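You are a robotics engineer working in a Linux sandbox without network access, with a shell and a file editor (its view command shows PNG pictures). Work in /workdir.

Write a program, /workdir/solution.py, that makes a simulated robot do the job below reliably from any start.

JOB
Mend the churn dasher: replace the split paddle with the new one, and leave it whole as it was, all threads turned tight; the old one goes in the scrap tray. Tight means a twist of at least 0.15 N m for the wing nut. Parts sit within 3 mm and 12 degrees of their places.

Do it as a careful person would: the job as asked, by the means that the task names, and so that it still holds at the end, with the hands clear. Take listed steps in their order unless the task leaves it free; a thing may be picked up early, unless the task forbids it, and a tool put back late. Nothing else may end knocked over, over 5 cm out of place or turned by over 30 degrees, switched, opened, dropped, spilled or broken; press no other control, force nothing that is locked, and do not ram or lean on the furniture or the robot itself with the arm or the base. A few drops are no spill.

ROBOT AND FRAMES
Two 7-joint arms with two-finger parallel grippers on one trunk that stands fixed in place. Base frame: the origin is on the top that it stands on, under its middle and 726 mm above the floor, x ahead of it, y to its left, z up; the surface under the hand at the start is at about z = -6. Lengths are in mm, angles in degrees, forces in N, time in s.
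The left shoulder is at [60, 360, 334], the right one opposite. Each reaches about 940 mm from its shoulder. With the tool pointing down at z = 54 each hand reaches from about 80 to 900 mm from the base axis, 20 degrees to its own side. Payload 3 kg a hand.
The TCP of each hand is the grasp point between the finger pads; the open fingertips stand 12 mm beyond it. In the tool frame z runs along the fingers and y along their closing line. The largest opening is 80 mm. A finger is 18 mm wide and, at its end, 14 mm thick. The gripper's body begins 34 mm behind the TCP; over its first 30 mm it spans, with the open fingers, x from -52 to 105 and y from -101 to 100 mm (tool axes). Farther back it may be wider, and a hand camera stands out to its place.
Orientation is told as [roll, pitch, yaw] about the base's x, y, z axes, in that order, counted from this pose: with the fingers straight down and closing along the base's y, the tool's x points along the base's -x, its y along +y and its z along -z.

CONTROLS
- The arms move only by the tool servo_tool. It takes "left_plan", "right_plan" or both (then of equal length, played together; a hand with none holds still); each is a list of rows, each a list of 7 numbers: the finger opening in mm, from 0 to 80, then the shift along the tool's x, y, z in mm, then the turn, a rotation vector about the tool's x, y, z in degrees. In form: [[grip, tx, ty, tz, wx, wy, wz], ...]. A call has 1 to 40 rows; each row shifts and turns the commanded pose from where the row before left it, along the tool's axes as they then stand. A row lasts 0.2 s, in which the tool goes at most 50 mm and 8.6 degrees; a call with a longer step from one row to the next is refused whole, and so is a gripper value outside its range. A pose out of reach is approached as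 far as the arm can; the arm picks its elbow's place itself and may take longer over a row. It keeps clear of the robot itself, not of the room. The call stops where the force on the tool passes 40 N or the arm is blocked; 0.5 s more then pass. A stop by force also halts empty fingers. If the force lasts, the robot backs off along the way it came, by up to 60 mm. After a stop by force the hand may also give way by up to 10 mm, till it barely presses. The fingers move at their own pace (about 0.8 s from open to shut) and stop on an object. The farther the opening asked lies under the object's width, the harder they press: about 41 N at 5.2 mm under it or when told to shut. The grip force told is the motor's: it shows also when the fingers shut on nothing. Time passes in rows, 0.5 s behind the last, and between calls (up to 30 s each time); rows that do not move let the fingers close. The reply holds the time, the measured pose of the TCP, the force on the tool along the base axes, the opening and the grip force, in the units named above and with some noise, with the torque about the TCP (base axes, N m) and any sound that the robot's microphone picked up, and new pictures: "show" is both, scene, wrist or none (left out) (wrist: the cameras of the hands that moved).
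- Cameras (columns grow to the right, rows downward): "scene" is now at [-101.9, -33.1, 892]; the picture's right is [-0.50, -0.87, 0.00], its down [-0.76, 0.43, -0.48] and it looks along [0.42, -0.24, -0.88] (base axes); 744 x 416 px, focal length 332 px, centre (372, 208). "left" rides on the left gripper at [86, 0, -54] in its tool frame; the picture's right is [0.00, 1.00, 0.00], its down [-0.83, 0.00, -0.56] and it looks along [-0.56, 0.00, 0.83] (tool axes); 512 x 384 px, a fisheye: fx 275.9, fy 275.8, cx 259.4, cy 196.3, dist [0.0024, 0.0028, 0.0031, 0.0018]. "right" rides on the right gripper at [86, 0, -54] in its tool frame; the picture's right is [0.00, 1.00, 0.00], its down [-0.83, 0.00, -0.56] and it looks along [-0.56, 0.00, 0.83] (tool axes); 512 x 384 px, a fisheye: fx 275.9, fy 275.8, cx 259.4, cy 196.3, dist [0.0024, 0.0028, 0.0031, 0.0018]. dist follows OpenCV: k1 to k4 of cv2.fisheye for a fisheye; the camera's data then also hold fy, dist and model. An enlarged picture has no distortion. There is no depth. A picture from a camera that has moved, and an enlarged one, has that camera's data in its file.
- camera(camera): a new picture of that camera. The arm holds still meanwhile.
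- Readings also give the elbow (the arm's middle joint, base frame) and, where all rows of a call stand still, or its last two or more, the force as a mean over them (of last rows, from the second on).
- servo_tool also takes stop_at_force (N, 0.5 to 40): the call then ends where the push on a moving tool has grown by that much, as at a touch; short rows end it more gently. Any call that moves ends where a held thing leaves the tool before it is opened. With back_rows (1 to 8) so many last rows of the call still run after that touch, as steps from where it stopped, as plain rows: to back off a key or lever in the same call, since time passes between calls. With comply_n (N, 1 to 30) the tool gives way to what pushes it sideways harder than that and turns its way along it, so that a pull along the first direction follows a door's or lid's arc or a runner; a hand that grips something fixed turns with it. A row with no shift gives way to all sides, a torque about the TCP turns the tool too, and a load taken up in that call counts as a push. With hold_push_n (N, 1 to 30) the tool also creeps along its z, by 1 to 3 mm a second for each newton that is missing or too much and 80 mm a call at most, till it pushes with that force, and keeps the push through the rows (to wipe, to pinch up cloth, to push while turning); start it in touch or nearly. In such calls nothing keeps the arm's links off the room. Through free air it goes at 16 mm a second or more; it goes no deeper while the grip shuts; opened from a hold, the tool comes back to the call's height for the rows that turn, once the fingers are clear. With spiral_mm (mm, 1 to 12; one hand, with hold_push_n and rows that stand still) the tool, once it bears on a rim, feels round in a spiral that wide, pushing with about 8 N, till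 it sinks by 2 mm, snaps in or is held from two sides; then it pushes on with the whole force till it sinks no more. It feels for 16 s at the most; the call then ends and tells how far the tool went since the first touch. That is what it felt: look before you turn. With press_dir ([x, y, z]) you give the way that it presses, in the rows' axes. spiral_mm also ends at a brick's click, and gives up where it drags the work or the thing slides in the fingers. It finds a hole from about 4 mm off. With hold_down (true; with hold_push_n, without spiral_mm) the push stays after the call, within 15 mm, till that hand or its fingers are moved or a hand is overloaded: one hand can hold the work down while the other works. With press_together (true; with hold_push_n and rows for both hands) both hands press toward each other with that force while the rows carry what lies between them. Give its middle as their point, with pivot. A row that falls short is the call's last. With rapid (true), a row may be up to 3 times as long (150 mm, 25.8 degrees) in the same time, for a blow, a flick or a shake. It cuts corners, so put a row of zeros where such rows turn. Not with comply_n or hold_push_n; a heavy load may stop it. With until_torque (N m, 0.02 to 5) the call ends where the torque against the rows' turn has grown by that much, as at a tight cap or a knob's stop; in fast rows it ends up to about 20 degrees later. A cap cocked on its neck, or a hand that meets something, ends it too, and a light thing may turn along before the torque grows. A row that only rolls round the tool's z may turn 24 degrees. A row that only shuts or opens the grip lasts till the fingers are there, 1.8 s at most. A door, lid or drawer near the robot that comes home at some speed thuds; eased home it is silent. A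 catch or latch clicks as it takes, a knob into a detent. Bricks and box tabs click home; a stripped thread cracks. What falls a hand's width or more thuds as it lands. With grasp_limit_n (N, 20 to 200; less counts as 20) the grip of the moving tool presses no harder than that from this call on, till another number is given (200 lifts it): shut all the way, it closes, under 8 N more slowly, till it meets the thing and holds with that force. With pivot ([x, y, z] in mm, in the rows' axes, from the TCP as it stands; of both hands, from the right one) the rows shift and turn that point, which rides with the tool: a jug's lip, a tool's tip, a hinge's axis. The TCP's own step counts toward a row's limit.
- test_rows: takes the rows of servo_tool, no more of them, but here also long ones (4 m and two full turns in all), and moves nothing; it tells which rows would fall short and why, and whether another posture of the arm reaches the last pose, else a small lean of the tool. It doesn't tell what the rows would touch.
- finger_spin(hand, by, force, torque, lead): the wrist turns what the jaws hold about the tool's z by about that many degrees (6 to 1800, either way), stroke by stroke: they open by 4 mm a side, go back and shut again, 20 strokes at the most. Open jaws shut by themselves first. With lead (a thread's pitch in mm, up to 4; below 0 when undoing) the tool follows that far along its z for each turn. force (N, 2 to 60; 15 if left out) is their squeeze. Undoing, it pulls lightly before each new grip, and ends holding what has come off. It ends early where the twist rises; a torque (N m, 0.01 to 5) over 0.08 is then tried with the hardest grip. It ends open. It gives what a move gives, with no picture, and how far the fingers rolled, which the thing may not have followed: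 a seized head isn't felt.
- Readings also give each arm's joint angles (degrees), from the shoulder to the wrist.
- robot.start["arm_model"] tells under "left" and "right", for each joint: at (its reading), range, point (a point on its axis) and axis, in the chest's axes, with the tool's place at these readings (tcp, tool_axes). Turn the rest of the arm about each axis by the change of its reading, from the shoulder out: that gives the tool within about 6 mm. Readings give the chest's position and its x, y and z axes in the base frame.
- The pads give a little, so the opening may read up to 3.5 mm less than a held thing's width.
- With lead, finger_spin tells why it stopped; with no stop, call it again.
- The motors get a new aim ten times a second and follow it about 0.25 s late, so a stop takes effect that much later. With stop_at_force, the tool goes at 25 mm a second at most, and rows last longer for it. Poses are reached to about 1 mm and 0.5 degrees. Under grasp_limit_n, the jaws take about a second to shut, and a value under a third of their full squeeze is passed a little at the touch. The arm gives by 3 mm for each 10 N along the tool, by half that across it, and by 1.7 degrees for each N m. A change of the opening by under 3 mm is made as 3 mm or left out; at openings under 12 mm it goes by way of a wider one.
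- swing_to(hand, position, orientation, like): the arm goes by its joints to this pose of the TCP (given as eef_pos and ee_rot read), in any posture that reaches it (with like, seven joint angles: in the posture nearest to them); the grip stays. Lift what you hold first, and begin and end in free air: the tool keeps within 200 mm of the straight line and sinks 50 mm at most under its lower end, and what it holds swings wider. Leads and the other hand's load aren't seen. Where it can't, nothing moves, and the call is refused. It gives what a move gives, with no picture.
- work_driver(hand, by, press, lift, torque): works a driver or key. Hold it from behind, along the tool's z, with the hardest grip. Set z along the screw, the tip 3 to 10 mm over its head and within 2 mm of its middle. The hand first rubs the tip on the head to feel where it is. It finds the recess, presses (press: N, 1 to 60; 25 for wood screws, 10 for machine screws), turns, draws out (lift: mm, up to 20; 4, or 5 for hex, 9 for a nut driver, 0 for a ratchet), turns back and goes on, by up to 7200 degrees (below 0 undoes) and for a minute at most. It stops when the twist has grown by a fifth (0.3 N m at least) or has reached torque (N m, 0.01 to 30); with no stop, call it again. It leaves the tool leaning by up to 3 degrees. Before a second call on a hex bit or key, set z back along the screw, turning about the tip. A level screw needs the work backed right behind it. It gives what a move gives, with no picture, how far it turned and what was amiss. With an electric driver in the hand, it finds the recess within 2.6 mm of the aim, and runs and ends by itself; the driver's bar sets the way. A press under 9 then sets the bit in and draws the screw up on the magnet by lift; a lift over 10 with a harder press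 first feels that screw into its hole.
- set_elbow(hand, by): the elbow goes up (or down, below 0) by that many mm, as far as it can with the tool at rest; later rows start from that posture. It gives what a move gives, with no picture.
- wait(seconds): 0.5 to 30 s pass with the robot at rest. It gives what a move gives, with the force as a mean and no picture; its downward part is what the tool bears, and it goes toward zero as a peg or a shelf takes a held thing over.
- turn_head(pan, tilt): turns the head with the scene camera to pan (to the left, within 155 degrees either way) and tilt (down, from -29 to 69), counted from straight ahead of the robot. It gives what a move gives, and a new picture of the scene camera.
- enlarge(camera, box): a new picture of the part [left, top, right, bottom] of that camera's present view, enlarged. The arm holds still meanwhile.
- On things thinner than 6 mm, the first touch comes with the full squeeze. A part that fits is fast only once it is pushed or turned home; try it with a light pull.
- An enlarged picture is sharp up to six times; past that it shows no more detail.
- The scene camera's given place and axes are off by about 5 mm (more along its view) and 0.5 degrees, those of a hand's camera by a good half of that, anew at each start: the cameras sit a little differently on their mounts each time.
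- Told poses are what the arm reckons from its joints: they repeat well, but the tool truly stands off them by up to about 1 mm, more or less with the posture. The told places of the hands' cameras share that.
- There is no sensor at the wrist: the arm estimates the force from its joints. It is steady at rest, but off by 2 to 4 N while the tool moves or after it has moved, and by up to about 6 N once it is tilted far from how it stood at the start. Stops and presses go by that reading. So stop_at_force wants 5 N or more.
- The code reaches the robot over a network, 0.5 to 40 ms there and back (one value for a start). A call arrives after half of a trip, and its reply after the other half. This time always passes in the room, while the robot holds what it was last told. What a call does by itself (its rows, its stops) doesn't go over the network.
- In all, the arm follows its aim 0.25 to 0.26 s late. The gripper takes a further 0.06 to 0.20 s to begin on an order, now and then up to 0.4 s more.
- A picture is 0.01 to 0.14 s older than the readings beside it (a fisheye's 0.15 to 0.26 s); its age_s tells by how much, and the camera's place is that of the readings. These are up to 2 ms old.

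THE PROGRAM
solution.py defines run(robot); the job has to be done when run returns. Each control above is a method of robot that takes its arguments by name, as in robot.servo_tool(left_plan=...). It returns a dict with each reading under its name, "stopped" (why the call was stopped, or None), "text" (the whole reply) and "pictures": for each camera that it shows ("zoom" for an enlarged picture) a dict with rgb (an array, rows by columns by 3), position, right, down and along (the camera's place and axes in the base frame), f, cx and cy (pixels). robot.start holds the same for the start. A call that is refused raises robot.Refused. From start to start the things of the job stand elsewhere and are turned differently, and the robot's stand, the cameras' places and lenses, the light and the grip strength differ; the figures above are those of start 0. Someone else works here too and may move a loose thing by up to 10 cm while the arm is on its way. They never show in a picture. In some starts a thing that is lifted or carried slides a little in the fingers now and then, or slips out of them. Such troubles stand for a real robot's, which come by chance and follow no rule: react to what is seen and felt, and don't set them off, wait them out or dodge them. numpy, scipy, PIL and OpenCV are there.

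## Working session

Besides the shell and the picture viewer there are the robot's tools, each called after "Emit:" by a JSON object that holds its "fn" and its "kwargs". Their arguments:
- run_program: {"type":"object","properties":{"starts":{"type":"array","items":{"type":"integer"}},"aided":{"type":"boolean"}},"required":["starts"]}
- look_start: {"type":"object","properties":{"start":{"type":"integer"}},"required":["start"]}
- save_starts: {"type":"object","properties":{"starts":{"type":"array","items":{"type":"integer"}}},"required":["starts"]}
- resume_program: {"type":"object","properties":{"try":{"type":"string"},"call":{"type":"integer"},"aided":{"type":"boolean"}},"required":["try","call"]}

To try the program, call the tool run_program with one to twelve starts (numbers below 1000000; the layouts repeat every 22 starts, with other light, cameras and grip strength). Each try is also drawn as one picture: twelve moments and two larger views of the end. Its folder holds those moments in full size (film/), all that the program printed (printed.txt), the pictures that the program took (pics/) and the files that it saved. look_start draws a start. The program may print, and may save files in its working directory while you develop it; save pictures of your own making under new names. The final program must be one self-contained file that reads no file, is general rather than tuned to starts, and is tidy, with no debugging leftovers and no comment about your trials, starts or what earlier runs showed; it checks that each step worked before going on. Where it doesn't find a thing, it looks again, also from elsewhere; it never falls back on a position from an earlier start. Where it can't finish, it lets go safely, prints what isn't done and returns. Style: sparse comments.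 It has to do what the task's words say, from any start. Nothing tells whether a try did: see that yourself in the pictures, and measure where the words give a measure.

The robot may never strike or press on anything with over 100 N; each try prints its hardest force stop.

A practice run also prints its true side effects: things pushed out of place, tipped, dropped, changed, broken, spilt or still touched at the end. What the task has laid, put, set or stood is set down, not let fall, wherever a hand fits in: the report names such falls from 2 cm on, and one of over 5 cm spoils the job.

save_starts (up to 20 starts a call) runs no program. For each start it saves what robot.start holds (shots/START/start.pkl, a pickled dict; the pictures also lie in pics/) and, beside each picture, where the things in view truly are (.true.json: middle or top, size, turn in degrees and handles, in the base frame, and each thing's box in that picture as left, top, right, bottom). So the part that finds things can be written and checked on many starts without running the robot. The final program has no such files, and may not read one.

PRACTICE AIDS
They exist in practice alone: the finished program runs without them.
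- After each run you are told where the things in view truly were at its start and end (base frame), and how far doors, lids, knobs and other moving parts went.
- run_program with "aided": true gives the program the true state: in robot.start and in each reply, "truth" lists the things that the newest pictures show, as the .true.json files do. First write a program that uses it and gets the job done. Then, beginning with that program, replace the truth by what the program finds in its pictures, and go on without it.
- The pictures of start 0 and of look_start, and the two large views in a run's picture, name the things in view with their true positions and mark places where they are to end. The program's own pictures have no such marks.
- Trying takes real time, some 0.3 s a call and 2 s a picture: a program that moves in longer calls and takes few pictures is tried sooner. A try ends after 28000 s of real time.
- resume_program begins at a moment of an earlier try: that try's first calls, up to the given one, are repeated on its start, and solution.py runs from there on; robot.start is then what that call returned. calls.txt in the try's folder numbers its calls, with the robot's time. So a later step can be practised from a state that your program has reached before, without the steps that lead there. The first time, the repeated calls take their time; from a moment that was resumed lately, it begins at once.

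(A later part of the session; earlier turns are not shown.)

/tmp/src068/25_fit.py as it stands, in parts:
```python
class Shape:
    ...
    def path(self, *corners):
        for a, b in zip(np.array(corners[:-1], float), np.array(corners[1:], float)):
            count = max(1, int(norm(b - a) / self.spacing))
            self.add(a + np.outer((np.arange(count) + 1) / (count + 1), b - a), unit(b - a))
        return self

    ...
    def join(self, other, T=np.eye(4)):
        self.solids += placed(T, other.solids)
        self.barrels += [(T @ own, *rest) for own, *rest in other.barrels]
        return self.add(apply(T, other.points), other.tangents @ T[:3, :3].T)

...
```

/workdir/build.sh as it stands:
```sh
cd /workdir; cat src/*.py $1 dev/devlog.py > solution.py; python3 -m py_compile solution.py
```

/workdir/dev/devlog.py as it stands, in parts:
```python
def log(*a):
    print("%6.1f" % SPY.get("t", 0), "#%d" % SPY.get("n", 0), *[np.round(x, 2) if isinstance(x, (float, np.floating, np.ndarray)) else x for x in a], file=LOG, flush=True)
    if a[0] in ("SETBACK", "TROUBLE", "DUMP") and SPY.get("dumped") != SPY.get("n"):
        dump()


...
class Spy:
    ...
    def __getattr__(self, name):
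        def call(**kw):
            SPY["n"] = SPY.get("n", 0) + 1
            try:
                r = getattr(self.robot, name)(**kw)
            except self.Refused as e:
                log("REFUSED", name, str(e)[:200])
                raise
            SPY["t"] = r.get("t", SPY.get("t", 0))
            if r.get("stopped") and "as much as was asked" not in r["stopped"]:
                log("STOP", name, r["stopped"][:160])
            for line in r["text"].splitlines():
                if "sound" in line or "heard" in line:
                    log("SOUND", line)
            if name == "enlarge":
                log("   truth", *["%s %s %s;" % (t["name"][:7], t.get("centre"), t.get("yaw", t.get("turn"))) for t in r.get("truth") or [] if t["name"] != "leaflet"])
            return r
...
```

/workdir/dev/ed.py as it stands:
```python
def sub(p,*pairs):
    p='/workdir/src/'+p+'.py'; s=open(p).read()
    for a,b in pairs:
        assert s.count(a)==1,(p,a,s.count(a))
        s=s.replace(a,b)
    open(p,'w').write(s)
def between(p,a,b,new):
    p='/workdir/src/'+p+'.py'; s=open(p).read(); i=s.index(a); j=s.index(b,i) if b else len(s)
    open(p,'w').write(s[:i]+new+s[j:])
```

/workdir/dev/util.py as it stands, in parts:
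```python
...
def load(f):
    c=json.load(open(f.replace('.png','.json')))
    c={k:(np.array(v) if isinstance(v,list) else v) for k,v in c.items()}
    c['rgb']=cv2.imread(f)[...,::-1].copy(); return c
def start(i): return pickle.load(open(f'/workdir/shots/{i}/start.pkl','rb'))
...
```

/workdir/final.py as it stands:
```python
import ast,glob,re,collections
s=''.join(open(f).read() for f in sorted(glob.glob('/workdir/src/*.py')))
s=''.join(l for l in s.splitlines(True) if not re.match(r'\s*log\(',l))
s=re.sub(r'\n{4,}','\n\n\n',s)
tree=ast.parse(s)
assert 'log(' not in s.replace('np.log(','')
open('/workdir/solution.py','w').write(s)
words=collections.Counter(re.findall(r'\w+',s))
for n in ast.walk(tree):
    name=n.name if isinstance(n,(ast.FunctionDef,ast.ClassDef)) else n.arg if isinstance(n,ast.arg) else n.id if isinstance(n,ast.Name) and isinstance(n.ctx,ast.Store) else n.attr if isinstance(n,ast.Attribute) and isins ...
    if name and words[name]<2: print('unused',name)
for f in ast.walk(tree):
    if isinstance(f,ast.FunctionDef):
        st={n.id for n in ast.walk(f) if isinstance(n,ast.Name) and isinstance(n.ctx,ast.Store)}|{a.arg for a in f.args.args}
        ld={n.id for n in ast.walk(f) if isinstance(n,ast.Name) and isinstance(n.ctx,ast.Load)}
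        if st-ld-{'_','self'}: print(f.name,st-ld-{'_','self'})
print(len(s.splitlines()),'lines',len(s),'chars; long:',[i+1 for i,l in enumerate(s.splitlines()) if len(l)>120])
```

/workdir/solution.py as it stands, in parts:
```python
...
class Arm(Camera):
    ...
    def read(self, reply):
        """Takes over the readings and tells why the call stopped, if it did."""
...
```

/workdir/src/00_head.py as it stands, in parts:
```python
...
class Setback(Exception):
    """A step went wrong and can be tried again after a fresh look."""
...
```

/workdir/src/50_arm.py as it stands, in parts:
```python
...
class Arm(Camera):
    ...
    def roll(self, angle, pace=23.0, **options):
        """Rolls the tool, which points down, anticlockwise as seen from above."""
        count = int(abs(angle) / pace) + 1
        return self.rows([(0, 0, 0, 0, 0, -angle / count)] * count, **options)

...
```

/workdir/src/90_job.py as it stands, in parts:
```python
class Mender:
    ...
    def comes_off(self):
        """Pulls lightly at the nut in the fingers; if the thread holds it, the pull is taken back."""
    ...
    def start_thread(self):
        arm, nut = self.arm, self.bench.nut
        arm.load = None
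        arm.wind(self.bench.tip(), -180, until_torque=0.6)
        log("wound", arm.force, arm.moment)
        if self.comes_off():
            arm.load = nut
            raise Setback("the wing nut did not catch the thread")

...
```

```bash
cd /workdir && grep -v truth runs/086_start21/log.txt | grep -v " swing " | grep -B6 -A3 "passed its limit" | cut -c1-190; grep -v truth runs/085_start0/log.txt | grep -v " swing " | grep -B4 -A3 "passed its limit" | cut -c1-190; echo; grep -v truth runs/086_start21/log.txt | grep -v " swing " | grep -A200 "STAGED 2" | grep -v " spot " | cut -c1-170 | head -24; grep -l "passed its limit" runs/0[5-8]*/log.txt | wc -l; ls -d runs/0[5-8]*/log.txt | wc -l; grep -B1 "passed its limit" runs/0[6-8]*/log.txt | grep -v truth | cut -c1-175 | sed 's/STOP servo_tool stopped in//; s/the force on the tool passed its limit//' | tail -60
```

```text
 524.4 #273 gripped 15.4 [-0.25 -0.01  0.54]
 533.1 #279 near/far 0.6 0.6
 533.1 #279 held wing nut 0.6 [-0.54 -0.08 -0.46] [-0.    0.82 -0.06]
 533.1 #279 OVER [-0.01  0.    1.  ]
 533.1 #279 RECOVERED 1 2
 533.1 #279 plan wing nut 1.86 left [ 0.1  -0.14 14.36] -1.0 [ 143.51 -209.07   60.  ]
 544.4 #285 STOP servo_tool stopped in row 24 (left hand): the force on the tool passed its limit at 54 N (the readings are from after the stop); the commanded pose is now the measured one
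 551.1 #287 STAGED 2
 551.1 #287 DUMP
 553.7 #291 spot wing nut left [ 137.15 -202.91   -4.32] [0. 0. 1.] 0.64
 729.2 #366 spot wing nut right [205.34  37.34   1.86] [-0.34  0.94  0.  ] 0.64
 729.2 #366 plan wing nut 5.81 right [-2.4   6.6   9.07] 0.59 [208.21  70.31   1.86]
 744.3 #370 sight wing nut 0.62 [-0.46  0.24  0.77] -0.04
 747.6 #373 sight wing nut 0.56 [-0.13 -0.09 -0.78] -0.07
 753.0 #377 STOP servo_tool stopped in row 1 (right hand): the force on the tool passed its limit at 40 N (the readings are from after the stop); the commanded pose is now the measured one
 753.0 #377 gripped 18.6 [-0.27  0.97  4.37]
 759.0 #381 near/far 0.15 0.17
 759.0 #381 held wing nut 0.15 [-0.32  2.98 -0.64] [0.9  0.43 7.41]

 551.1 #287 STAGED 2
 551.1 #287 DUMP
 562.9 #298 plan wing nut 14.88 left [ 0.  0. 15.] -0.67 [ 211.28 -127.67   -4.32]
 576.4 #304 sight wing nut 0.67 [-2.55  0.01 -0.14] -1.85
 577.2 #305 SETBACK the left arm has no room to go on from here
 577.2 #305 SETBACK no hand can bring the wing nut to its place
 592.5 #315 plan wing nut 15.45 left [ 0.  0. 15.] -0.67 [ 211.28 -127.67   -4.32]
 606.9 #321 sight wing nut 0.66 [-2.25  0.43  0.13] -1.35
 607.7 #322 SETBACK the left arm has no room to go on from here
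 607.7 #322 SETBACK no hand can bring the wing nut to its place
 639.6 #341 plan wing nut 15.18 left [ 0. -0. 15.] -0.67 [ 211.28 -127.67   -4.32]
 653.5 #347 sight wing nut 0.66 [-2.6   0.14  0.15] -1.67
 654.3 #348 SETBACK the left arm has no room to go on from here
 654.3 #348 SETBACK no hand can bring the wing nut to its place
 667.5 #358 SETBACK no hand can bring the wing nut to its place
 686.2 #368 plan wing nut 17.22 left [ 0.  0. 15.] -0.67 [265.28  88.33  -4.32]
 702.2 #375 sight wing nut 0.65 [-2.51  0.15  0.17] -1.56
 703.1 #376 SETBACK the left arm has no room to go on from here
 703.1 #376 SETBACK no hand can bring the wing nut to its place
 703.1 #376 TROUBLE no recovery Traceback (most recent call last):
  File "solution.py", line 1864, in run
    mender.work()
    ~~~~~~~~~~~^^
  File "solution.py", line 1933, in work
8
135
runs/078_start1027/log.txt- 462.3 #264 sight new paddle 0.83 [ 2.36 -1.3   2.62] 1.05
runs/078_start1027/log.txt: 463.3 #265  row 2 (left hand):  at 57 N (the readings are from after the stop); the
--
runs/078_start1027/log.txt- 477.0 #271 sight new paddle 0.85 [-0.11 -0.03  0.09] -0.02
runs/078_start1027/log.txt: 478.1 #272  row 2 (left hand):  at 79 N (the readings are from after the stop); the
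--
runs/078_start1027/log.txt- 492.9 #279 sight new paddle 0.86 [ 0.05 -0.05 -0.13] -0.01
runs/078_start1027/log.txt: 494.0 #280  row 2 (left hand):  at 44 N (the readings are from after the stop); the
--
runs/078_start1027/log.txt- 508.3 #286 sight new paddle 0.85 [ 0.22  0.09 -0.2 ] 0.01
runs/078_start1027/log.txt: 509.4 #287  row 2 (left hand):  at 40 N (the readings are from after the stop); the
--
runs/083_start17/log.txt- 226.7 #123 sight wing nut 0.56 [ 0.21 -0.14 -0.59] -0.46
runs/083_start17/log.txt: 231.5 #127  row 1 (left hand):  at 40 N (the readings are from after the stop); the c
--
runs/083_start3/log.txt- 120.8 #66 pull 1.5 [  0.4  -5.3 -12.1]
runs/083_start3/log.txt: 123.5 #68  row 1 (left hand):  at 50 N (the readings are from after the stop); the com
--
runs/085_start0/log.txt- 747.6 #373 sight wing nut 0.56 [-0.13 -0.09 -0.78] -0.07
runs/085_start0/log.txt: 753.0 #377  row 1 (right hand):  at 40 N (the readings are from after the stop); the c
--
runs/086_start21/log.txt- 538.9 #284 swing left [  2.99  55.78  67.85 129.16 -10.2   24.38 -82.5 ] 0.9 2.47 [  2.8  56.2  68.  129.  -11.1  24.7 -81.7]
runs/086_start21/log.txt: 544.4 #285  row 24 (left hand):  at 54 N (the readings are from after the stop); the 
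```

```bash
cd /workdir && python3 final.py && md5sum solution.py && wc -l solution.py && grep -n "log(\|open(\|truth" solution.py | head; awk 'length>120' solution.py | head
```

```text
unused run
1841 lines 89655 chars; long: []
98fd705ff8cd64eeb9062e6acfa2fd1b  solution.py
1841 solution.py
500:        colours = np.log(cv2.GaussianBlur(view.rgb, (0, 0), 0.7) + 4)
```

Emit:
{"fn": "run_program", "kwargs": {"starts": [3000,3001,3002,3003,3004,3005,3006,3007,3008,3009,3010,3011]}}

```text
start 3000: the program ran to its end; ended at 796 s after 541 calls; force stops 0; side effects: none; picture: runs/087_start3000/film.png
truly, at the start (base frame, mm): paddle middle [363.0, 231.0, 13.0], turned -111.0 degrees; spacer middle [242.0, 414.0, 118.0], turned -88.0 degrees; paddle middle [242.0, 414.0, 143.0], turned 2.0 degrees; brass collar middle [242.0, 414.0, 165.0], turned -88.0 degrees; wing nut middle [242.0, 414.0, 179.0], turned -88.0 degrees; split paddle middle [242.0, 414.0, 93.0], turned -88.0 degrees; dash scrap top [216.0, -168.0, -1.0], turned -76.0 degrees; leaflet middle [560.0, 235.0, 128.0], turned -75.0 degrees
truly, at the end (base frame, mm): paddle middle [242.0, 414.0, 93.0], turned 92.0 degrees; spacer middle [243.0, 413.0, 118.0], turned -87.0 degrees; paddle middle [242.0, 414.0, 143.0], turned 6.0 degrees; brass collar middle [242.0, 414.0, 165.0], turned -37.0 degrees; wing nut middle [242.0, 414.0, 179.0], turned 63.0 degrees; split paddle middle [211.0, -149.0, 17.0], turned -75.0 degrees; dash scrap top [216.0, -168.0, -1.0], turned -76.0 degrees
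Trying again: the right arm fell short.
Trying again: the right arm fell short.
The dasher is mended and the split paddle is in the scrap tray.

start 3001: the program ran to its end; ended at 766 s after 508 calls; force stops 0; side effects: none; picture: runs/087_start3001/film.png
truly, at the start (base frame, mm): paddle middle [173.0, 37.0, 15.0], turned 43.0 degrees; spacer middle [287.0, 274.0, 120.0], turned -97.0 degrees; paddle middle [287.0, 274.0, 145.0], turned -7.0 degrees; brass collar middle [287.0, 274.0, 167.0], turned -97.0 degrees; wing nut middle [287.0, 274.0, 181.0], turned -97.0 degrees; split paddle middle [287.0, 274.0, 95.0], turned -97.0 degrees; dash scrap top [116.0, -168.0, 1.0], turned -113.0 degrees; leaflet middle [560.0, -64.0, 130.0], turned -107.0 degrees
truly, at the end (base frame, mm): paddle middle [288.0, 274.0, 95.0], turned 81.0 degrees; spacer middle [288.0, 275.0, 120.0], turned 132.0 degrees; paddle middle [288.0, 274.0, 145.0], turned -10.0 degrees; brass collar middle [288.0, 274.0, 167.0], turned -142.0 degrees; wing nut middle [287.0, 274.0, 181.0], turned -15.0 degrees; split paddle middle [122.0, -151.0, 19.0], turned 67.0 degrees; dash scrap top [116.0, -168.0, 1.0], turned -113.0 degrees
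Trying again: the wing nut does not give.
Trying again: the wing nut does not give.
Trying again: the right arm fell short.
Trying again: the new paddle slipped out of the fingers.
The dasher is mended and the split paddle is in the scrap tray.

start 3002: the program ran to its end; ended at 729 s after 465 calls; force stops 0; side effects: none; picture: runs/087_start3002/film.png
truly, at the start (base frame, mm): paddle middle [447.0, 255.0, 11.0], turned 113.0 degrees; spacer middle [388.0, 403.0, 115.0], turned -133.0 degrees; paddle middle [388.0, 403.0, 140.0], turned -43.0 degrees; brass collar middle [388.0, 403.0, 162.0], turned -133.0 degrees; wing nut middle [388.0, 403.0, 176.0], turned -133.0 degrees; split paddle middle [388.0, 403.0, 91.0], turned -133.0 degrees; dash scrap top [208.0, 182.0, -3.0], turned -112.0 degrees; leaflet middle [523.0, -9.0, 125.0], turned -122.0 degrees
truly, at the end (base frame, mm): paddle middle [389.0, 403.0, 91.0], turned 47.0 degrees; spacer middle [389.0, 402.0, 116.0], turned 39.0 degrees; paddle middle [388.0, 403.0, 141.0], turned -40.0 degrees; brass collar middle [388.0, 403.0, 163.0], turned -141.0 degrees; wing nut middle [388.0, 403.0, 176.0], turned 57.0 degrees; split paddle middle [207.0, 182.0, 15.0], turned -111.0 degrees; dash scrap top [208.0, 182.0, -3.0], turned -112.0 degrees
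The dasher is mended and the split paddle is in the scrap tray.

start 3003: the program ran to its end; ended at 680 s after 449 calls; force stops 0; side effects: none; picture: runs/087_start3003/film.png
truly, at the start (base frame, mm): paddle middle [91.0, 45.0, 12.0], turned -80.0 degrees; spacer middle [216.0, 132.0, 117.0], turned -88.0 degrees; paddle middle [216.0, 132.0, 142.0], turned 2.0 degrees; brass collar middle [216.0, 132.0, 164.0], turned -88.0 degrees; wing nut middle [216.0, 132.0, 178.0], turned -88.0 degrees; split paddle middle [216.0, 132.0, 92.0], turned -88.0 degrees; dash scrap top [369.0, -310.0, -2.0], turned -97.0 degrees; leaflet middle [602.0, -92.0, 127.0], turned -92.0 degrees
truly, at the end (base frame, mm): paddle middle [216.0, 132.0, 92.0], turned -88.0 degrees; spacer middle [216.0, 132.0, 117.0], turned -112.0 degrees; paddle middle [216.0, 132.0, 142.0], turned 3.0 degrees; brass collar middle [216.0, 133.0, 164.0], turned -87.0 degrees; wing nut middle [216.0, 132.0, 178.0], turned 128.0 degrees; split paddle middle [370.0, -310.0, 16.0], turned -95.0 degrees; dash scrap top [369.0, -310.0, -2.0], turned -97.0 degrees
Trying again: the upper paddle is not where it was.
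The dasher is mended and the split paddle is in the scrap tray.

start 3004: the program ran to its end; ended at 653 s after 432 calls; force stops 0; side effects: none; picture: runs/087_start3004/film.png
truly, at the start (base frame, mm): paddle middle [336.0, 155.0, 14.0], turned 98.0 degrees; spacer middle [225.0, 198.0, 119.0], turned -96.0 degrees; paddle middle [225.0, 198.0, 144.0], turned -6.0 degrees; brass collar middle [225.0, 198.0, 166.0], turned -96.0 degrees; wing nut middle [225.0, 198.0, 180.0], turned -96.0 degrees; split paddle middle [225.0, 198.0, 94.0], turned -96.0 degrees; dash scrap top [172.0, -199.0, 0.0], turned -82.0 degrees
truly, at the end (base frame, mm): paddle middle [225.0, 198.0, 94.0], turned 82.0 degrees; spacer middle [224.0, 198.0, 119.0], turned -101.0 degrees; paddle middle [225.0, 198.0, 144.0], turned -10.0 degrees; brass collar middle [225.0, 198.0, 166.0], turned -97.0 degrees; wing nut middle [225.0, 198.0, 180.0], turned 91.0 degrees; split paddle middle [170.0, -180.0, 18.0], turned 99.0 degrees; dash scrap top [172.0, -199.0, 0.0], turned -82.0 degrees
The dasher is mended and the split paddle is in the scrap tray.

start 3005: the program ran to its end; ended at 699 s after 442 calls; force stops 0; side effects: none; picture: runs/087_start3005/film.png
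truly, at the start (base frame, mm): paddle middle [165.0, -151.0, 9.0], turned -105.0 degrees; spacer middle [217.0, 105.0, 114.0], turned -94.0 degrees; paddle middle [217.0, 105.0, 138.0], turned -4.0 degrees; brass collar middle [217.0, 105.0, 160.0], turned -94.0 degrees; wing nut middle [217.0, 105.0, 174.0], turned -94.0 degrees; split paddle middle [217.0, 105.0, 89.0], turned -94.0 degrees; dash scrap top [307.0, -303.0, -5.0], turned -62.0 degrees; leaflet middle [576.0, -124.0, 123.0], turned -80.0 degrees
truly, at the end (base frame, mm): paddle middle [218.0, 104.0, 89.0], turned -95.0 degrees; spacer middle [217.0, 105.0, 114.0], turned -97.0 degrees; paddle middle [217.0, 104.0, 139.0], turned -5.0 degrees; brass collar middle [218.0, 104.0, 160.0], turned -108.0 degrees; wing nut middle [217.0, 105.0, 174.0], turned 104.0 degrees; split paddle middle [307.0, -303.0, 13.0], turned 154.0 degrees; dash scrap top [307.0, -304.0, -5.0], turned -62.0 degrees
Trying again: the upper paddle slipped out of the fingers.
The dasher is mended and the split paddle is in the scrap tray.

start 3006: the program ran to its end; ended at 710 s after 462 calls; force stops 0; side effects: none; picture: runs/087_start3006/film.png
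truly, at the start (base frame, mm): paddle middle [243.0, 283.0, 8.0], turned -131.0 degrees; spacer middle [390.0, 406.0, 113.0], turned -132.0 degrees; paddle middle [390.0, 406.0, 138.0], turned -42.0 degrees; brass collar middle [390.0, 406.0, 160.0], turned -132.0 degrees; wing nut middle [390.0, 406.0, 174.0], turned -132.0 degrees; split paddle middle [390.0, 406.0, 88.0], turned -132.0 degrees; dash scrap top [116.0, 102.0, -6.0], turned -133.0 degrees; leaflet middle [465.0, 112.0, 123.0], turned -129.0 degrees
truly, at the end (base frame, mm): paddle middle [390.0, 406.0, 88.0], turned 47.0 degrees; spacer middle [390.0, 406.0, 113.0], turned -105.0 degrees; paddle middle [390.0, 406.0, 138.0], turned -43.0 degrees; brass collar middle [390.0, 407.0, 160.0], turned -140.0 degrees; wing nut middle [390.0, 406.0, 174.0], turned -14.0 degrees; split paddle middle [116.0, 102.0, 12.0], turned 45.0 degrees; dash scrap top [116.0, 102.0, -6.0], turned -133.0 degrees
The dasher is mended and the split paddle is in the scrap tray.

start 3007: the program ran to its end; ended at 745 s after 462 calls; force stops 0; side effects: none; picture: runs/087_start3007/film.png
truly, at the start (base frame, mm): paddle middle [271.0, -135.0, 17.0], turned 110.0 degrees; spacer middle [123.0, -79.0, 122.0], turned -38.0 degrees; paddle middle [123.0, -79.0, 147.0], turned 52.0 degrees; brass collar middle [123.0, -79.0, 169.0], turned -38.0 degrees; wing nut middle [123.0, -79.0, 183.0], turned -38.0 degrees; split paddle middle [123.0, -79.0, 97.0], turned -38.0 degrees; dash scrap top [514.0, -271.0, 3.0], turned -38.0 degrees; leaflet middle [566.0, -16.0, 132.0], turned -50.0 degrees
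truly, at the end (base frame, mm): paddle middle [123.0, -79.0, 97.0], turned 139.0 degrees; spacer middle [123.0, -79.0, 122.0], turned -21.0 degrees; paddle middle [123.0, -79.0, 147.0], turned 47.0 degrees; brass collar middle [123.0, -78.0, 169.0], turned -40.0 degrees; wing nut middle [123.0, -79.0, 183.0], turned 79.0 degrees; split paddle middle [513.0, -272.0, 21.0], turned 142.0 degrees; dash scrap top [514.0, -271.0, 3.0], turned -38.0 degrees
Trying again: the spacer is not where it was.
The dasher is mended and the split paddle is in the scrap tray.

start 3008: the program ran to its end; ended at 704 s after 453 calls; force stops 0; side effects: none; picture: runs/087_start3008/film.png
truly, at the start (base frame, mm): paddle middle [152.0, -28.0, 14.0], turned 108.0 degrees; paddle middle [228.0, 152.0, 144.0], turned 3.0 degrees; wing nut middle [228.0, 152.0, 180.0], turned -87.0 degrees; split paddle middle [228.0, 152.0, 94.0], turned -87.0 degrees; dash scrap top [252.0, -398.0, 0.0], turned -117.0 degrees; leaflet middle [566.0, 59.0, 129.0], turned -74.0 degrees
truly, at the end (base frame, mm): paddle middle [228.0, 152.0, 94.0], turned 92.0 degrees; spacer middle [229.0, 152.0, 119.0], turned -88.0 degrees; paddle middle [228.0, 152.0, 144.0], turned -4.0 degrees; brass collar middle [228.0, 152.0, 166.0], turned -95.0 degrees; wing nut middle [228.0, 152.0, 180.0], turned -161.0 degrees; split paddle middle [252.0, -398.0, 18.0], turned -150.0 degrees; dash scrap top [252.0, -398.0, 0.0], turned -117.0 degrees
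The dasher is mended and the split paddle is in the scrap tray.

start 3009: the program ran to its end; ended at 681 s after 451 calls; force stops 0; side effects: none; picture: runs/087_start3009/film.png
truly, at the start (base frame, mm): paddle middle [285.0, -162.0, 15.0], turned 124.0 degrees; paddle middle [124.0, -99.0, 145.0], turned 51.0 degrees; wing nut middle [124.0, -99.0, 181.0], turned -39.0 degrees; split paddle middle [124.0, -99.0, 95.0], turned -39.0 degrees; dash scrap top [547.0, -372.0, 1.0], turned -53.0 degrees; leaflet middle [552.0, 10.0, 130.0], turned -39.0 degrees; scrap tray middle [547.0, -372.0, 15.0], turned -53.0 degrees
truly, at the end (base frame, mm): paddle middle [124.0, -99.0, 95.0], turned 141.0 degrees; spacer middle [125.0, -98.0, 120.0], turned 171.0 degrees; paddle middle [124.0, -99.0, 145.0], turned 54.0 degrees; brass collar middle [125.0, -99.0, 167.0], turned -39.0 degrees; wing nut middle [124.0, -99.0, 181.0], turned -138.0 degrees; split paddle middle [547.0, -373.0, 19.0], turned 126.0 degrees; dash scrap top [547.0, -372.0, 1.0], turned -53.0 degrees
The dasher is mended and the split paddle is in the scrap tray.

start 3010: the program ran to its end; ended at 670 s after 434 calls; force stops 0; side effects: none; picture: runs/087_start3010/film.png
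truly, at the start (base frame, mm): paddle middle [329.0, -366.0, 17.0], turned 109.0 degrees; spacer middle [115.0, -87.0, 122.0], turned -40.0 degrees; paddle middle [115.0, -87.0, 147.0], turned 50.0 degrees; brass collar middle [115.0, -87.0, 169.0], turned -40.0 degrees; wing nut middle [115.0, -87.0, 183.0], turned -40.0 degrees; split paddle middle [115.0, -87.0, 97.0], turned -40.0 degrees; dash scrap top [526.0, -427.0, 3.0], turned -47.0 degrees; leaflet middle [517.0, -64.0, 132.0], turned -58.0 degrees
truly, at the end (base frame, mm): paddle middle [115.0, -88.0, 97.0], turned -40.0 degrees; paddle middle [115.0, -88.0, 147.0], turned 54.0 degrees; brass collar middle [115.0, -88.0, 169.0], turned -40.0 degrees; wing nut middle [115.0, -87.0, 183.0], turned -167.0 degrees; split paddle middle [514.0, -414.0, 21.0], turned 133.0 degrees; dash scrap top [526.0, -427.0, 3.0], turned -47.0 degrees
The dasher is mended and the split paddle is in the scrap tray.

start 3011: the program ran to its end; ended at 676 s after 441 calls; force stops 0; side effects: none; picture: runs/087_start3011/film.png
truly, at the start (base frame, mm): paddle middle [84.0, -81.0, 11.0], turned 107.0 degrees; paddle middle [267.0, 168.0, 141.0], turned -3.0 degrees; brass collar middle [267.0, 168.0, 163.0], turned -93.0 degrees; wing nut middle [267.0, 168.0, 177.0], turned -93.0 degrees; split paddle middle [267.0, 168.0, 91.0], turned -93.0 degrees; dash scrap top [259.0, -421.0, -3.0], turned -128.0 degrees; leaflet middle [597.0, 28.0, 126.0], turned -96.0 degrees
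truly, at the end (base frame, mm): paddle middle [267.0, 168.0, 91.0], turned 88.0 degrees; spacer middle [268.0, 167.0, 116.0], turned -91.0 degrees; paddle middle [267.0, 168.0, 141.0], turned 2.0 degrees; brass collar middle [267.0, 168.0, 163.0], turned -102.0 degrees; wing nut middle [267.0, 168.0, 177.0], turned -163.0 degrees; split paddle middle [271.0, -405.0, 15.0], turned 59.0 degrees; dash scrap top [259.0, -421.0, -3.0], turned -128.0 degrees
The dasher is mended and the split paddle is in the scrap tray.
```

```bash
cd /workdir && cp solution.py /tmp/final_087.py && cp -r src src_bak_087 && cat runs/08[0-2]*/printed.txt | sort | uniq -c | sort -rn | head -20; python3 - <<'EOF'
s=open('/workdir/dev/devlog.py').read()
if '"REACH"' not in s:
    s=s.replace("""                if "sound" in line""","""                if "out of reach" in line:
                    log("REACH", line[:300])
                if "sound" in line""")
    open('/workdir/dev/devlog.py','w').write(s)
EOF
sh build.sh
```

```text
     34 The dasher is mended and the split paddle is in the scrap tray.
     21 Trying again: no hand can bring the wing nut to its place.
      6 Trying again: the left arm has no room to go on from here.
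      4 Trying again: the upper paddle is not where it was.
      3 Trying again: the wing nut slipped out of the fingers.
      3 Trying again: the upper paddle slipped out of the fingers.
      2 Trying again: the split paddle slipped out of the fingers.
      2 Trying again: the right arm has no room to go on from here.
      2 Trying again: the new paddle slipped out of the fingers.
      1 Trying again: the wing nut missed the shaft.
      1 Trying again: the wing nut did not catch the thread.
      1 Trying again: the split paddle is not where it was.
      1 Trying again: the new paddle is not where it was.
      1 Trying again: the fingers missed the new paddle.
      1 Trying again: the brass collar slipped out of the fingers.
      1 Stopped: the wing nut is nowhere to be seen. Not done: fit the wing nut, tighten the wing nut, check the dasher.
      1 Stopped: no hand can bring the wing nut to its place. Not done: fit the wing nut, tighten the wing nut, check the dasher.
```

Emit:
{"fn": "run_program", "kwargs": {"starts": [3000,3001], "aided": true}}

```text
start 3000: the program ran to its end; ended at 798 s after 535 calls; force stops 0; side effects: none; picture: runs/088_start3000/film.png
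truly, at the start (base frame, mm): paddle middle [363.0, 231.0, 13.0], turned -111.0 degrees; spacer middle [242.0, 414.0, 118.0], turned -88.0 degrees; paddle middle [242.0, 414.0, 143.0], turned 2.0 degrees; brass collar middle [242.0, 414.0, 165.0], turned -88.0 degrees; wing nut middle [242.0, 414.0, 179.0], turned -88.0 degrees; split paddle middle [242.0, 414.0, 93.0], turned -88.0 degrees; dash scrap top [216.0, -168.0, -1.0], turned -76.0 degrees; leaflet middle [560.0, 235.0, 128.0], turned -75.0 degrees
truly, at the end (base frame, mm): paddle middle [242.0, 414.0, 93.0], turned 90.0 degrees; spacer middle [242.0, 414.0, 118.0], turned -92.0 degrees; paddle middle [242.0, 414.0, 143.0], turned -1.0 degrees; brass collar middle [243.0, 414.0, 165.0], turned -106.0 degrees; wing nut middle [242.0, 414.0, 179.0], turned -13.0 degrees; split paddle middle [211.0, -150.0, 17.0], turned -75.0 degrees; dash scrap top [216.0, -168.0, -1.0], turned -76.0 degrees
Trying again: the wing nut missed the shaft.
The dasher is mended and the split paddle is in the scrap tray.

start 3001: the program ran to its end; ended at 707 s after 458 calls; force stops 0; side effects: none; picture: runs/088_start3001/film.png
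truly, at the start (base frame, mm): paddle middle [173.0, 37.0, 15.0], turned 43.0 degrees; spacer middle [287.0, 274.0, 120.0], turned -97.0 degrees; paddle middle [287.0, 274.0, 145.0], turned -7.0 degrees; brass collar middle [287.0, 274.0, 167.0], turned -97.0 degrees; wing nut middle [287.0, 274.0, 181.0], turned -97.0 degrees; split paddle middle [287.0, 274.0, 95.0], turned -97.0 degrees; dash scrap top [116.0, -168.0, 1.0], turned -113.0 degrees; leaflet middle [560.0, -64.0, 130.0], turned -107.0 degrees
truly, at the end (base frame, mm): paddle middle [287.0, 274.0, 95.0], turned -97.0 degrees; spacer middle [288.0, 274.0, 120.0], turned -106.0 degrees; paddle middle [287.0, 274.0, 145.0], turned -3.0 degrees; brass collar middle [288.0, 274.0, 167.0], turned -90.0 degrees; wing nut middle [287.0, 274.0, 181.0], turned -85.0 degrees; split paddle middle [109.0, -185.0, 19.0], turned 66.0 degrees; dash scrap top [116.0, -168.0, 1.0], turned -113.0 degrees
Trying again: the split paddle slipped out of the fingers.
Trying again: the wing nut missed the shaft.
The dasher is mended and the split paddle is in the scrap tray.
```

```bash
cd /workdir && for s in 3000 3001; do echo == $s; grep -v truth runs/088_start$s/log.txt | grep -B7 -A2 "SETBACK" | cut -c1-330; done; cp /tmp/final_087.py solution.py
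```

```text
== 3000
 632.4 #423 tip 0.73 [-0.24 -0.12  0.12]
 633.6 #425 near/far 0.7 0.7
 633.6 #425 held wing nut 0.7 [-0.94  0.31  0.07] [ 0.02 -0.17  5.35]
 635.1 #427 hover [ 0.43 -0.1   5.7 ]
 635.9 #428 hover [-0.77 -0.5   2.3 ]
 636.6 #429 hover [0.13 0.5  2.2 ]
 639.0 #430 entered 0.5 [0.73 1.1  8.5 ] [ 0.2 -0.2  1.2]
 640.3 #431 SETBACK the wing nut missed the shaft
 640.3 #431 plan wing nut 13.98 right [ 0.95 -0.4  13.93] -1.0 [241.89 414.31 169.77]
 643.2 #432 swing right [  53.98   76.26   83.4    37.55  -76.32   96.74 -127.08] 3.02 5.37 [  54.5   75.3   80.6   36.9  -73.3   96.1 -127.7]
== 3001
 293.6 #177 swing right [  15.32   22.51   50.94  124.47  -25.12   18.81 -180.5 ] 3.28 8.39 [  13.2   23.8   53.1  124.   -28.4   19.8 -178.4]
 296.4 #180 shaft 0.62 [286.47 274.46  -2.45] -94.37 2
 296.4 #180 tip 0.84 [ 0.3  -0.31 -0.03]
 299.2 #183 shaft 0.54 [286.72 274.59  -2.48] -94.38 2
 299.2 #183 tip 0.57 [ 0.38 -0.56  0.11]
 308.1 #187 gripped 8.0 [ 0.3  -0.53  0.07]
 310.5 #188 STOP servo_tool stopped in row 11 (right hand): the held thing left the tool; the commanded pose is now the measured one
 315.1 #190 SETBACK the split paddle slipped out of the fingers
 316.1 #192 sight split paddle 0.8 [-0.56  0.63 -0.37] 0.11
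 316.1 #192 plan split paddle 7.83 right [ 0.  0. 27.] -0.77 [ 108.79 -173.68    1.23]
--
 552.9 #363 tip 0.68 [-0.02  0.01  0.02]
 554.0 #365 near/far 0.74 0.72
 554.0 #365 held wing nut 0.74 [-0.24 -0.11 -0.44] [-0.   -0.41  3.  ]
 555.5 #367 hover [-0.11  0.33  4.85]
 556.2 #368 hover [-0.01  0.43  3.45]
 556.9 #369 hover [ 0.19 -0.57  1.85]
 559.0 #370 entered 1.45 [0.39 0.53 7.55] [-2.6  1.   2.8]
 560.2 #371 SETBACK the wing nut missed the shaft
 560.2 #371 plan wing nut 1.23 right [ 0.45  0.1  14.44] -1.0 [287.67 274.13 171.81]
 561.5 #372 swing right [ 33.26  37.62  45.11  95.19 -30.44  60.   -82.  ] 0.24 0.73 [ 33.4  37.5  44.9  95.2 -30.2  60.  -82.1]
```

```bash
cd /workdir && ls runs/087_start3001; python3 - <<'EOF'
for r in ('087_start3001','087_start3000'):
    L=[l.split() for l in open('/workdir/runs/%s/calls.txt'%r) if l[0].isdigit()]
    t=0; out=[]
    for l in L:
        n=int(l[0]); out.append(('[%d]'%n if n%10==0 else '')+{'servo_tool':'s','swing_to':'W','wait':'.','enlarge':'E'}.get(l[3],l[3][:2].upper())+('%.1f'%(float(l[1])-t) if l[3] in('servo_tool','swing_to') else '')+''.join(l[4:])[:8]); t=float(l[1])
    print(r,' '.join(out[:130]))
    print([ (l[0],' '.join(l[3:])) for l in L if len(l)>4])
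EOF
```

```text
calls.txt
film
film.png
pics
printed.txt
solution.py
087_start3001 W1.8 W1.8 W1.5 W2.3 TU TU TU TU E [10]E TU E s5.6 . E W1.6 W1.5 . E [20]. E W14.1 . E s1.2 s0.9 s1.5 s1.9 s1.7 [30]s1.1 s2.1 s1.9 s2.1 s1.1 s2.1 s0.7 s0.7 s2.7 s2.1 [40]s2.3 s2.1 s1.9 s2.2 s1.5 s2.1 s0.7 s1.9 s2.1 s1.1 [50]s2.1 s1.9 s2.1 s1.1 s2.1 s1.9 s2.1 s1.3 s2.1 s0.7 [60]s1.9 s2.1 s1.1 s2.2 s0.6 s0.7 s0.8 s1.9 s2.1 s0.9 [70]s0.7 s1.3 s2.2 s2.0 s2.1 s0.9 s0.7 s1.5 s2.1 s0.7 [80]s1.9 s2.1 s0.9 s0.7 s1.1 s2.1 s2.1 s2.1 s0.9 s0.7 [90]s1.5 s2.1 s0.7 s0.7 s0.7 s2.0 s2.0 s1.0 s1.6 s0.7 [100]s1.5 s2.1 s0.7 s1.9 s1.4 s1.1 s1.2 W2.0 W0.9 . [110]E s1.2 s1.3 s1.3 s1.9 s1.3 s1.9 s1.3 W2.1 W1.0 [120]W1.0 . E s1.2 s1.3 s1.3 s1.9 s0.7 s0.9 s1.7 [130]s1.1
[]
087_start3000 W2.4 W2.3 W1.5 W1.5 TU TU TU TU E [10]E TU E W5.3 s1.1 . E W1.8 W2.5 . [20]E . E W6.0 W1.5 W1.8 W1.0 W1.1 W1.0 W0.8 [30]. E s1.2 s1.3 s1.6 s1.3 W2.0 W0.9 . E [40]s1.2 s1.0 s1.7 s1.5 W2.6 W1.1 . E s1.2 s1.1 [50]s2.1 s1.1 s1.9 s1.2 s2.1 s0.7 s0.7 s1.3 s2.1 s1.6 [60]s2.1 s0.7 s1.1 s0.7 s1.1 s2.1 s1.1 s2.1 s0.8 s0.8 [70]s1.1 s2.1 s1.1 s2.1 s1.2 s2.1 s1.5 s2.1 s0.7 s1.2 [80]s2.1 s1.5 s2.1 s0.7 s1.4 s2.1 s1.9 s2.2 s1.2 s2.1 [90]s0.9 s0.7 s1.5 s2.2 s1.3 s2.1 s0.9 s0.7 s1.2 s2.1 [100]s0.7 s1.3 s2.1 s0.9 s0.7 s1.2 s2.1 s1.1 s2.1 s0.9 [110]s0.8 s1.1 s2.1 s1.3 s2.2 s0.9 s0.7 s1.2 s2.1 s1.1 [120]s2.1 s0.9 s1.7 s0.9 W2.4 W1.1 W1.2 W1.1 W1.2 W1.0 [130].
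[]
```

```bash
cd /workdir && cat > solution.py <<'EOF'
def run(robot):
    print("\n".join(l for l in robot.start["text"].splitlines() if not l.startswith(("chest", "head", "left_e", "left_f", "left_m", "left_g"))))
EOF
```

```text
(no output)
```

Emit:
{"fn": "resume_program", "kwargs": {"try": "087_start3001", "call": 105}}

```text
start 3001: the program ran to its end; ended at 181 s after 0 calls; force stops 0; side effects: none; picture: runs/089_start3001/film.png
truly, at the start (base frame, mm): paddle middle [173.0, 37.0, 15.0], turned 43.0 degrees; spacer middle [287.0, 274.0, 120.0], turned -97.0 degrees; paddle middle [287.0, 274.0, 145.0], turned -7.0 degrees; brass collar middle [287.0, 274.0, 167.0], turned -97.0 degrees; wing nut middle [287.0, 274.0, 181.0], turned -97.0 degrees; split paddle middle [287.0, 274.0, 95.0], turned -97.0 degrees; dash scrap top [116.0, -168.0, 1.0], turned -113.0 degrees; leaflet middle [560.0, -64.0, 130.0], turned -107.0 degrees
truly, at the end (base frame, mm): paddle middle [173.0, 37.0, 15.0], turned 43.0 degrees; spacer middle [287.0, 274.0, 120.0], turned -97.0 degrees; paddle middle [287.0, 274.0, 145.0], turned -7.0 degrees; brass collar middle [287.0, 274.0, 167.0], turned -97.0 degrees; wing nut middle [287.0, 274.0, 187.0], turned 36.0 degrees; split paddle middle [287.0, 274.0, 95.0], turned -97.0 degrees; dash scrap top [116.0, -168.0, 1.0], turned -113.0 degrees; leaflet middle [560.0, -64.0, 130.0], turned -107.0 degrees
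t: 181.2
left_joint angles: [23.0, -14.6, 0.5, 49.3, 0.4, 110.6, -0.3]
right_eef_pos: [286.9, 273.5, 191.2]
right_ee_rot: [0.2, -0.2, 85.6]
right_force: [0.0, 0.7, 1.4]
right_mean force: [-0.35, 0.35, 1.6]
right_moment: [-0.13, -0.08, 0.08]
right_grip_width: 50.4
right_grasp_force: 0.0
right_joint angles: [52.6, 31.7, 20.5, 97.2, -13.0, 53.3, -7.5]
right_elbow: [178.0, -158.0, 562.2]
right joints allow a turn about the tool's z of: [140.0, -220.0]
```

Emit:
{"fn": "resume_program", "kwargs": {"try": "087_start3001", "call": 104}}

```text
start 3001: the program ran to its end; ended at 180 s after 0 calls; force stops 0; side effects: dash nut is still touched; picture: runs/090_start3001/film.png
truly, at the start (base frame, mm): paddle middle [173.0, 37.0, 15.0], turned 43.0 degrees; spacer middle [287.0, 274.0, 120.0], turned -97.0 degrees; paddle middle [287.0, 274.0, 145.0], turned -7.0 degrees; brass collar middle [287.0, 274.0, 167.0], turned -97.0 degrees; wing nut middle [287.0, 274.0, 181.0], turned -97.0 degrees; split paddle middle [287.0, 274.0, 95.0], turned -97.0 degrees; dash scrap top [116.0, -168.0, 1.0], turned -113.0 degrees; leaflet middle [560.0, -64.0, 130.0], turned -107.0 degrees
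truly, at the end (base frame, mm): paddle middle [173.0, 37.0, 15.0], turned 43.0 degrees; spacer middle [287.0, 274.0, 120.0], turned -97.0 degrees; paddle middle [287.0, 274.0, 145.0], turned -7.0 degrees; brass collar middle [287.0, 274.0, 167.0], turned -97.0 degrees; wing nut middle [287.0, 274.0, 187.0], turned 36.0 degrees; split paddle middle [287.0, 274.0, 95.0], turned -97.0 degrees; dash scrap top [116.0, -168.0, 1.0], turned -113.0 degrees; leaflet middle [560.0, -64.0, 130.0], turned -107.0 degrees
t: 180.1
left_joint angles: [23.0, -14.5, 0.5, 49.2, 0.4, 110.6, -0.3]
right_eef_pos: [286.7, 273.4, 191.3]
right_ee_rot: [0.2, -0.2, 84.6]
right_force: [-2.0, -1.4, 2.2]
right_moment: [-0.07, -0.18, -0.48]
right_grip_width: 25.6
right_grasp_force: 18.5
right_joint angles: [52.7, 31.7, 20.4, 97.2, -12.9, 53.3, -6.6]
right_elbow: [178.1, -158.0, 561.9]
right joints allow a turn about the tool's z of: [140.0, -220.0]
stopped in row 5 (right hand): the torque grew by the amount asked; the commanded pose is now the measured one
```

Emit:
{"fn": "resume_program", "kwargs": {"try": "087_start3001", "call": 115}}

```text
start 3001: the program ran to its end; ended at 193 s after 0 calls; force stops 0; side effects: dash nut is still touched; picture: runs/091_start3001/film.png
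truly, at the start (base frame, mm): paddle middle [173.0, 37.0, 15.0], turned 43.0 degrees; spacer middle [287.0, 274.0, 120.0], turned -97.0 degrees; paddle middle [287.0, 274.0, 145.0], turned -7.0 degrees; brass collar middle [287.0, 274.0, 167.0], turned -97.0 degrees; wing nut middle [287.0, 274.0, 181.0], turned -97.0 degrees; split paddle middle [287.0, 274.0, 95.0], turned -97.0 degrees; dash scrap top [116.0, -168.0, 1.0], turned -113.0 degrees; leaflet middle [560.0, -64.0, 130.0], turned -107.0 degrees
truly, at the end (base frame, mm): paddle middle [173.0, 37.0, 15.0], turned 43.0 degrees; spacer middle [287.0, 274.0, 120.0], turned -97.0 degrees; paddle middle [287.0, 274.0, 145.0], turned -7.0 degrees; brass collar middle [287.0, 274.0, 167.0], turned -97.0 degrees; wing nut middle [287.0, 274.0, 187.0], turned 36.0 degrees; split paddle middle [287.0, 274.0, 95.0], turned -97.0 degrees; dash scrap top [116.0, -168.0, 1.0], turned -113.0 degrees; leaflet middle [560.0, -64.0, 130.0], turned -107.0 degrees
t: 193.3
left_joint angles: [23.0, -14.5, 0.5, 49.2, 0.4, 110.5, -0.3]
right_eef_pos: [283.5, 269.9, 190.2]
right_ee_rot: [-0.2, 0.2, 86.3]
right_force: [-8.1, -10.8, 1.9]
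right_moment: [-0.23, -0.13, -0.39]
right_grip_width: 24.0
right_grasp_force: 8.1
right_joint angles: [37.3, 36.3, 39.2, 97.4, -27.1, 56.3, 0.3]
right_elbow: [218.1, -174.0, 550.9]
right joints allow a turn about the tool's z of: [130.0, -220.0]
stopped in row 4 (right hand): the torque grew by the amount asked; the commanded pose is now the measured one
```

Emit:
{"fn": "resume_program", "kwargs": {"try": "087_start3000", "call": 34}}

```text
start 3000: the program ran to its end; ended at 64 s after 0 calls; force stops 0; side effects: none; picture: runs/092_start3000/film.png
truly, at the start (base frame, mm): paddle middle [363.0, 231.0, 13.0], turned -111.0 degrees; spacer middle [242.0, 414.0, 118.0], turned -88.0 degrees; paddle middle [242.0, 414.0, 143.0], turned 2.0 degrees; brass collar middle [242.0, 414.0, 165.0], turned -88.0 degrees; wing nut middle [242.0, 414.0, 179.0], turned -88.0 degrees; split paddle middle [242.0, 414.0, 93.0], turned -88.0 degrees; dash scrap top [216.0, -168.0, -1.0], turned -76.0 degrees; leaflet middle [560.0, 235.0, 128.0], turned -75.0 degrees
truly, at the end (base frame, mm): paddle middle [363.0, 231.0, 13.0], turned -111.0 degrees; spacer middle [242.0, 414.0, 118.0], turned -88.0 degrees; paddle middle [242.0, 414.0, 143.0], turned 2.0 degrees; brass collar middle [242.0, 414.0, 165.0], turned -88.0 degrees; wing nut middle [242.0, 414.0, 179.0], turned -88.0 degrees; split paddle middle [242.0, 414.0, 93.0], turned -88.0 degrees; dash scrap top [216.0, -168.0, -1.0], turned -76.0 degrees; leaflet middle [560.0, 235.0, 128.0], turned -75.0 degrees
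t: 63.6
left_joint angles: [-1.3, -50.0, -0.1, 90.0, -0.1, 100.0, -0.1]
right_eef_pos: [240.9, 413.3, 190.6]
right_ee_rot: [-0.1, 0.0, 93.2]
right_force: [0.4, 0.5, 0.8]
right_moment: [0.1, 0.09, -0.05]
right_grip_width: 50.1
right_grasp_force: 0.1
right_joint angles: [53.3, 75.5, 68.6, 42.6, -64.6, 86.7, -0.8]
right_elbow: [185.9, -63.3, 384.1]
right hand out of reach, approached as far as the arm can: row 5 (row 5: the arm would meet the other arm; short by 4.0 mm and 0.0 degrees)
right joints allow a turn about the tool's z of: [10.0, -200.0]
```

```bash
cd /workdir && cp /tmp/final_087.py solution.py
```

```text
(no output)
```

```bash
cd /workdir && python3 - <<'EOF'
import glob,re,collections
spur=collections.Counter(); tot=collections.Counter(); off=[]
for f in glob.glob('runs/0[6-8]*/log.txt'):
    rise=None; up=False; last=None
    for l in open(f):
        if ' wound ' in l: up=True
        m=re.search(r'at nut (\S+)',l)
        if m:
            rise=float(m[1])
            if up: tot[int(rise)]+=1
            else: last=rise
        if ' stop ' in l and up and 'STOP' not in l: spur[int(rise)]+=1
    if last is not None: off.append(round(last,1))
print(sorted(tot.items()),sorted(spur.items())); print(sorted(collections.Counter(off).items()))
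EOF
```

```text
[(0, 174), (1, 120), (2, 120), (3, 120), (4, 125), (5, 79), (6, 15), (7, 1)] [(0, 63), (1, 5)]
[(4.3, 1), (5.6, 2), (5.7, 7), (5.8, 27), (5.9, 18), (6.0, 7), (6.1, 8), (6.2, 5), (6.3, 4), (6.4, 2)]
```

```bash
cd /workdir && python3 - <<'EOF'
import sys; sys.path.insert(0,'dev')
from ed import *
sub('90_job',("""        arm, nut = self.arm, self.bench.nut
        if arm.roll(angle, until_torque=2.5):
            raise Setback("the wing nut does not give")
        if rise > 3.5 and self.comes_off():
""","""        \"\"\"A nut that has bound at the end of the thread may need only a pull.\"\"\"
        arm, nut = self.arm, self.bench.nut
        free = self.fumbles and rise > 5 and self.comes_off()
        if not free and arm.roll(angle, until_torque=0.8 if rise > 5 else 2.5):
            raise Setback("the wing nut does not give")
        if free or rise > 3.5 and self.comes_off():
"""))
EOF
sh build.sh
```

```text
(no output)
```

Emit:
{"fn": "resume_program", "kwargs": {"try": "087_start3001", "call": 106, "aided": true}}

```text
start 3001: the program crashed; ended at 182 s after 0 calls; force stops 0; side effects: none; picture: runs/093_start3001/film.png
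truly, at the start (base frame, mm): paddle middle [173.0, 37.0, 15.0], turned 43.0 degrees; spacer middle [287.0, 274.0, 120.0], turned -97.0 degrees; paddle middle [287.0, 274.0, 145.0], turned -7.0 degrees; brass collar middle [287.0, 274.0, 167.0], turned -97.0 degrees; wing nut middle [287.0, 274.0, 181.0], turned -97.0 degrees; split paddle middle [287.0, 274.0, 95.0], turned -97.0 degrees; dash scrap top [116.0, -168.0, 1.0], turned -113.0 degrees; leaflet middle [560.0, -64.0, 130.0], turned -107.0 degrees
truly, at the end (base frame, mm): paddle middle [173.0, 37.0, 15.0], turned 43.0 degrees; spacer middle [287.0, 274.0, 120.0], turned -97.0 degrees; paddle middle [287.0, 274.0, 145.0], turned -7.0 degrees; brass collar middle [287.0, 274.0, 167.0], turned -97.0 degrees; wing nut middle [287.0, 274.0, 187.0], turned 36.0 degrees; split paddle middle [287.0, 274.0, 95.0], turned -97.0 degrees; dash scrap top [116.0, -168.0, 1.0], turned -113.0 degrees; leaflet middle [560.0, -64.0, 130.0], turned -107.0 degrees
Traceback (most recent call last):
  File "solution.py", line 1935, in run
    _run(Spy(robot))
    ~~~~^^^^^^^^^^^^
  File "solution.py", line 1864, in run
    mender = Mender(robot)
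  File "solution.py", line 1448, in __init__
    self.bench = Bench(robot)
                 ~~~~~^^^^^^^
  File "solution.py", line 1012, in __init__
    self.robot, self.head = robot, Camera(robot, "scene")
                                   ~~~~~~^^^^^^^^^^^^^^^^
  File "solution.py", line 706, in __init__
    self.lens = View(robot.start["pictures"][name])
                     ~~~~~~~~~~~~~~~~~~~~~~~^^^^^^
KeyError: 'scene'
```

```bash
cd /workdir && f=$(ls -d runs/093*)/log.txt; grep -v truth $f | grep -v " swing " | sed -n 1,32p | cut -c1-170; grep "twist\|final rise" $f; python3 final.py
```

```text
   0.0 #0 cpu 0.51
unused run
1843 lines 89841 chars; long: []
```

```bash
cd /workdir && python3 - <<'EOF'
import pickle,json,numpy as np
s=pickle.load(open('shots/100/start.pkl','rb'))
m=json.dumps(s['arm_model'],default=lambda a:np.asarray(a).tolist())
open('dev/e74.py','w').write('''

_plain = run


def run(robot):
    robot.start["pictures"] = {c: robot.camera(camera=c)["pictures"][c] for c in ("scene", "left", "right")}
    robot.start.setdefault("arm_model", %s)
    _plain(robot)
''' % m)
EOF
sh build.sh dev/e74.py
```

```text
(no output)
```

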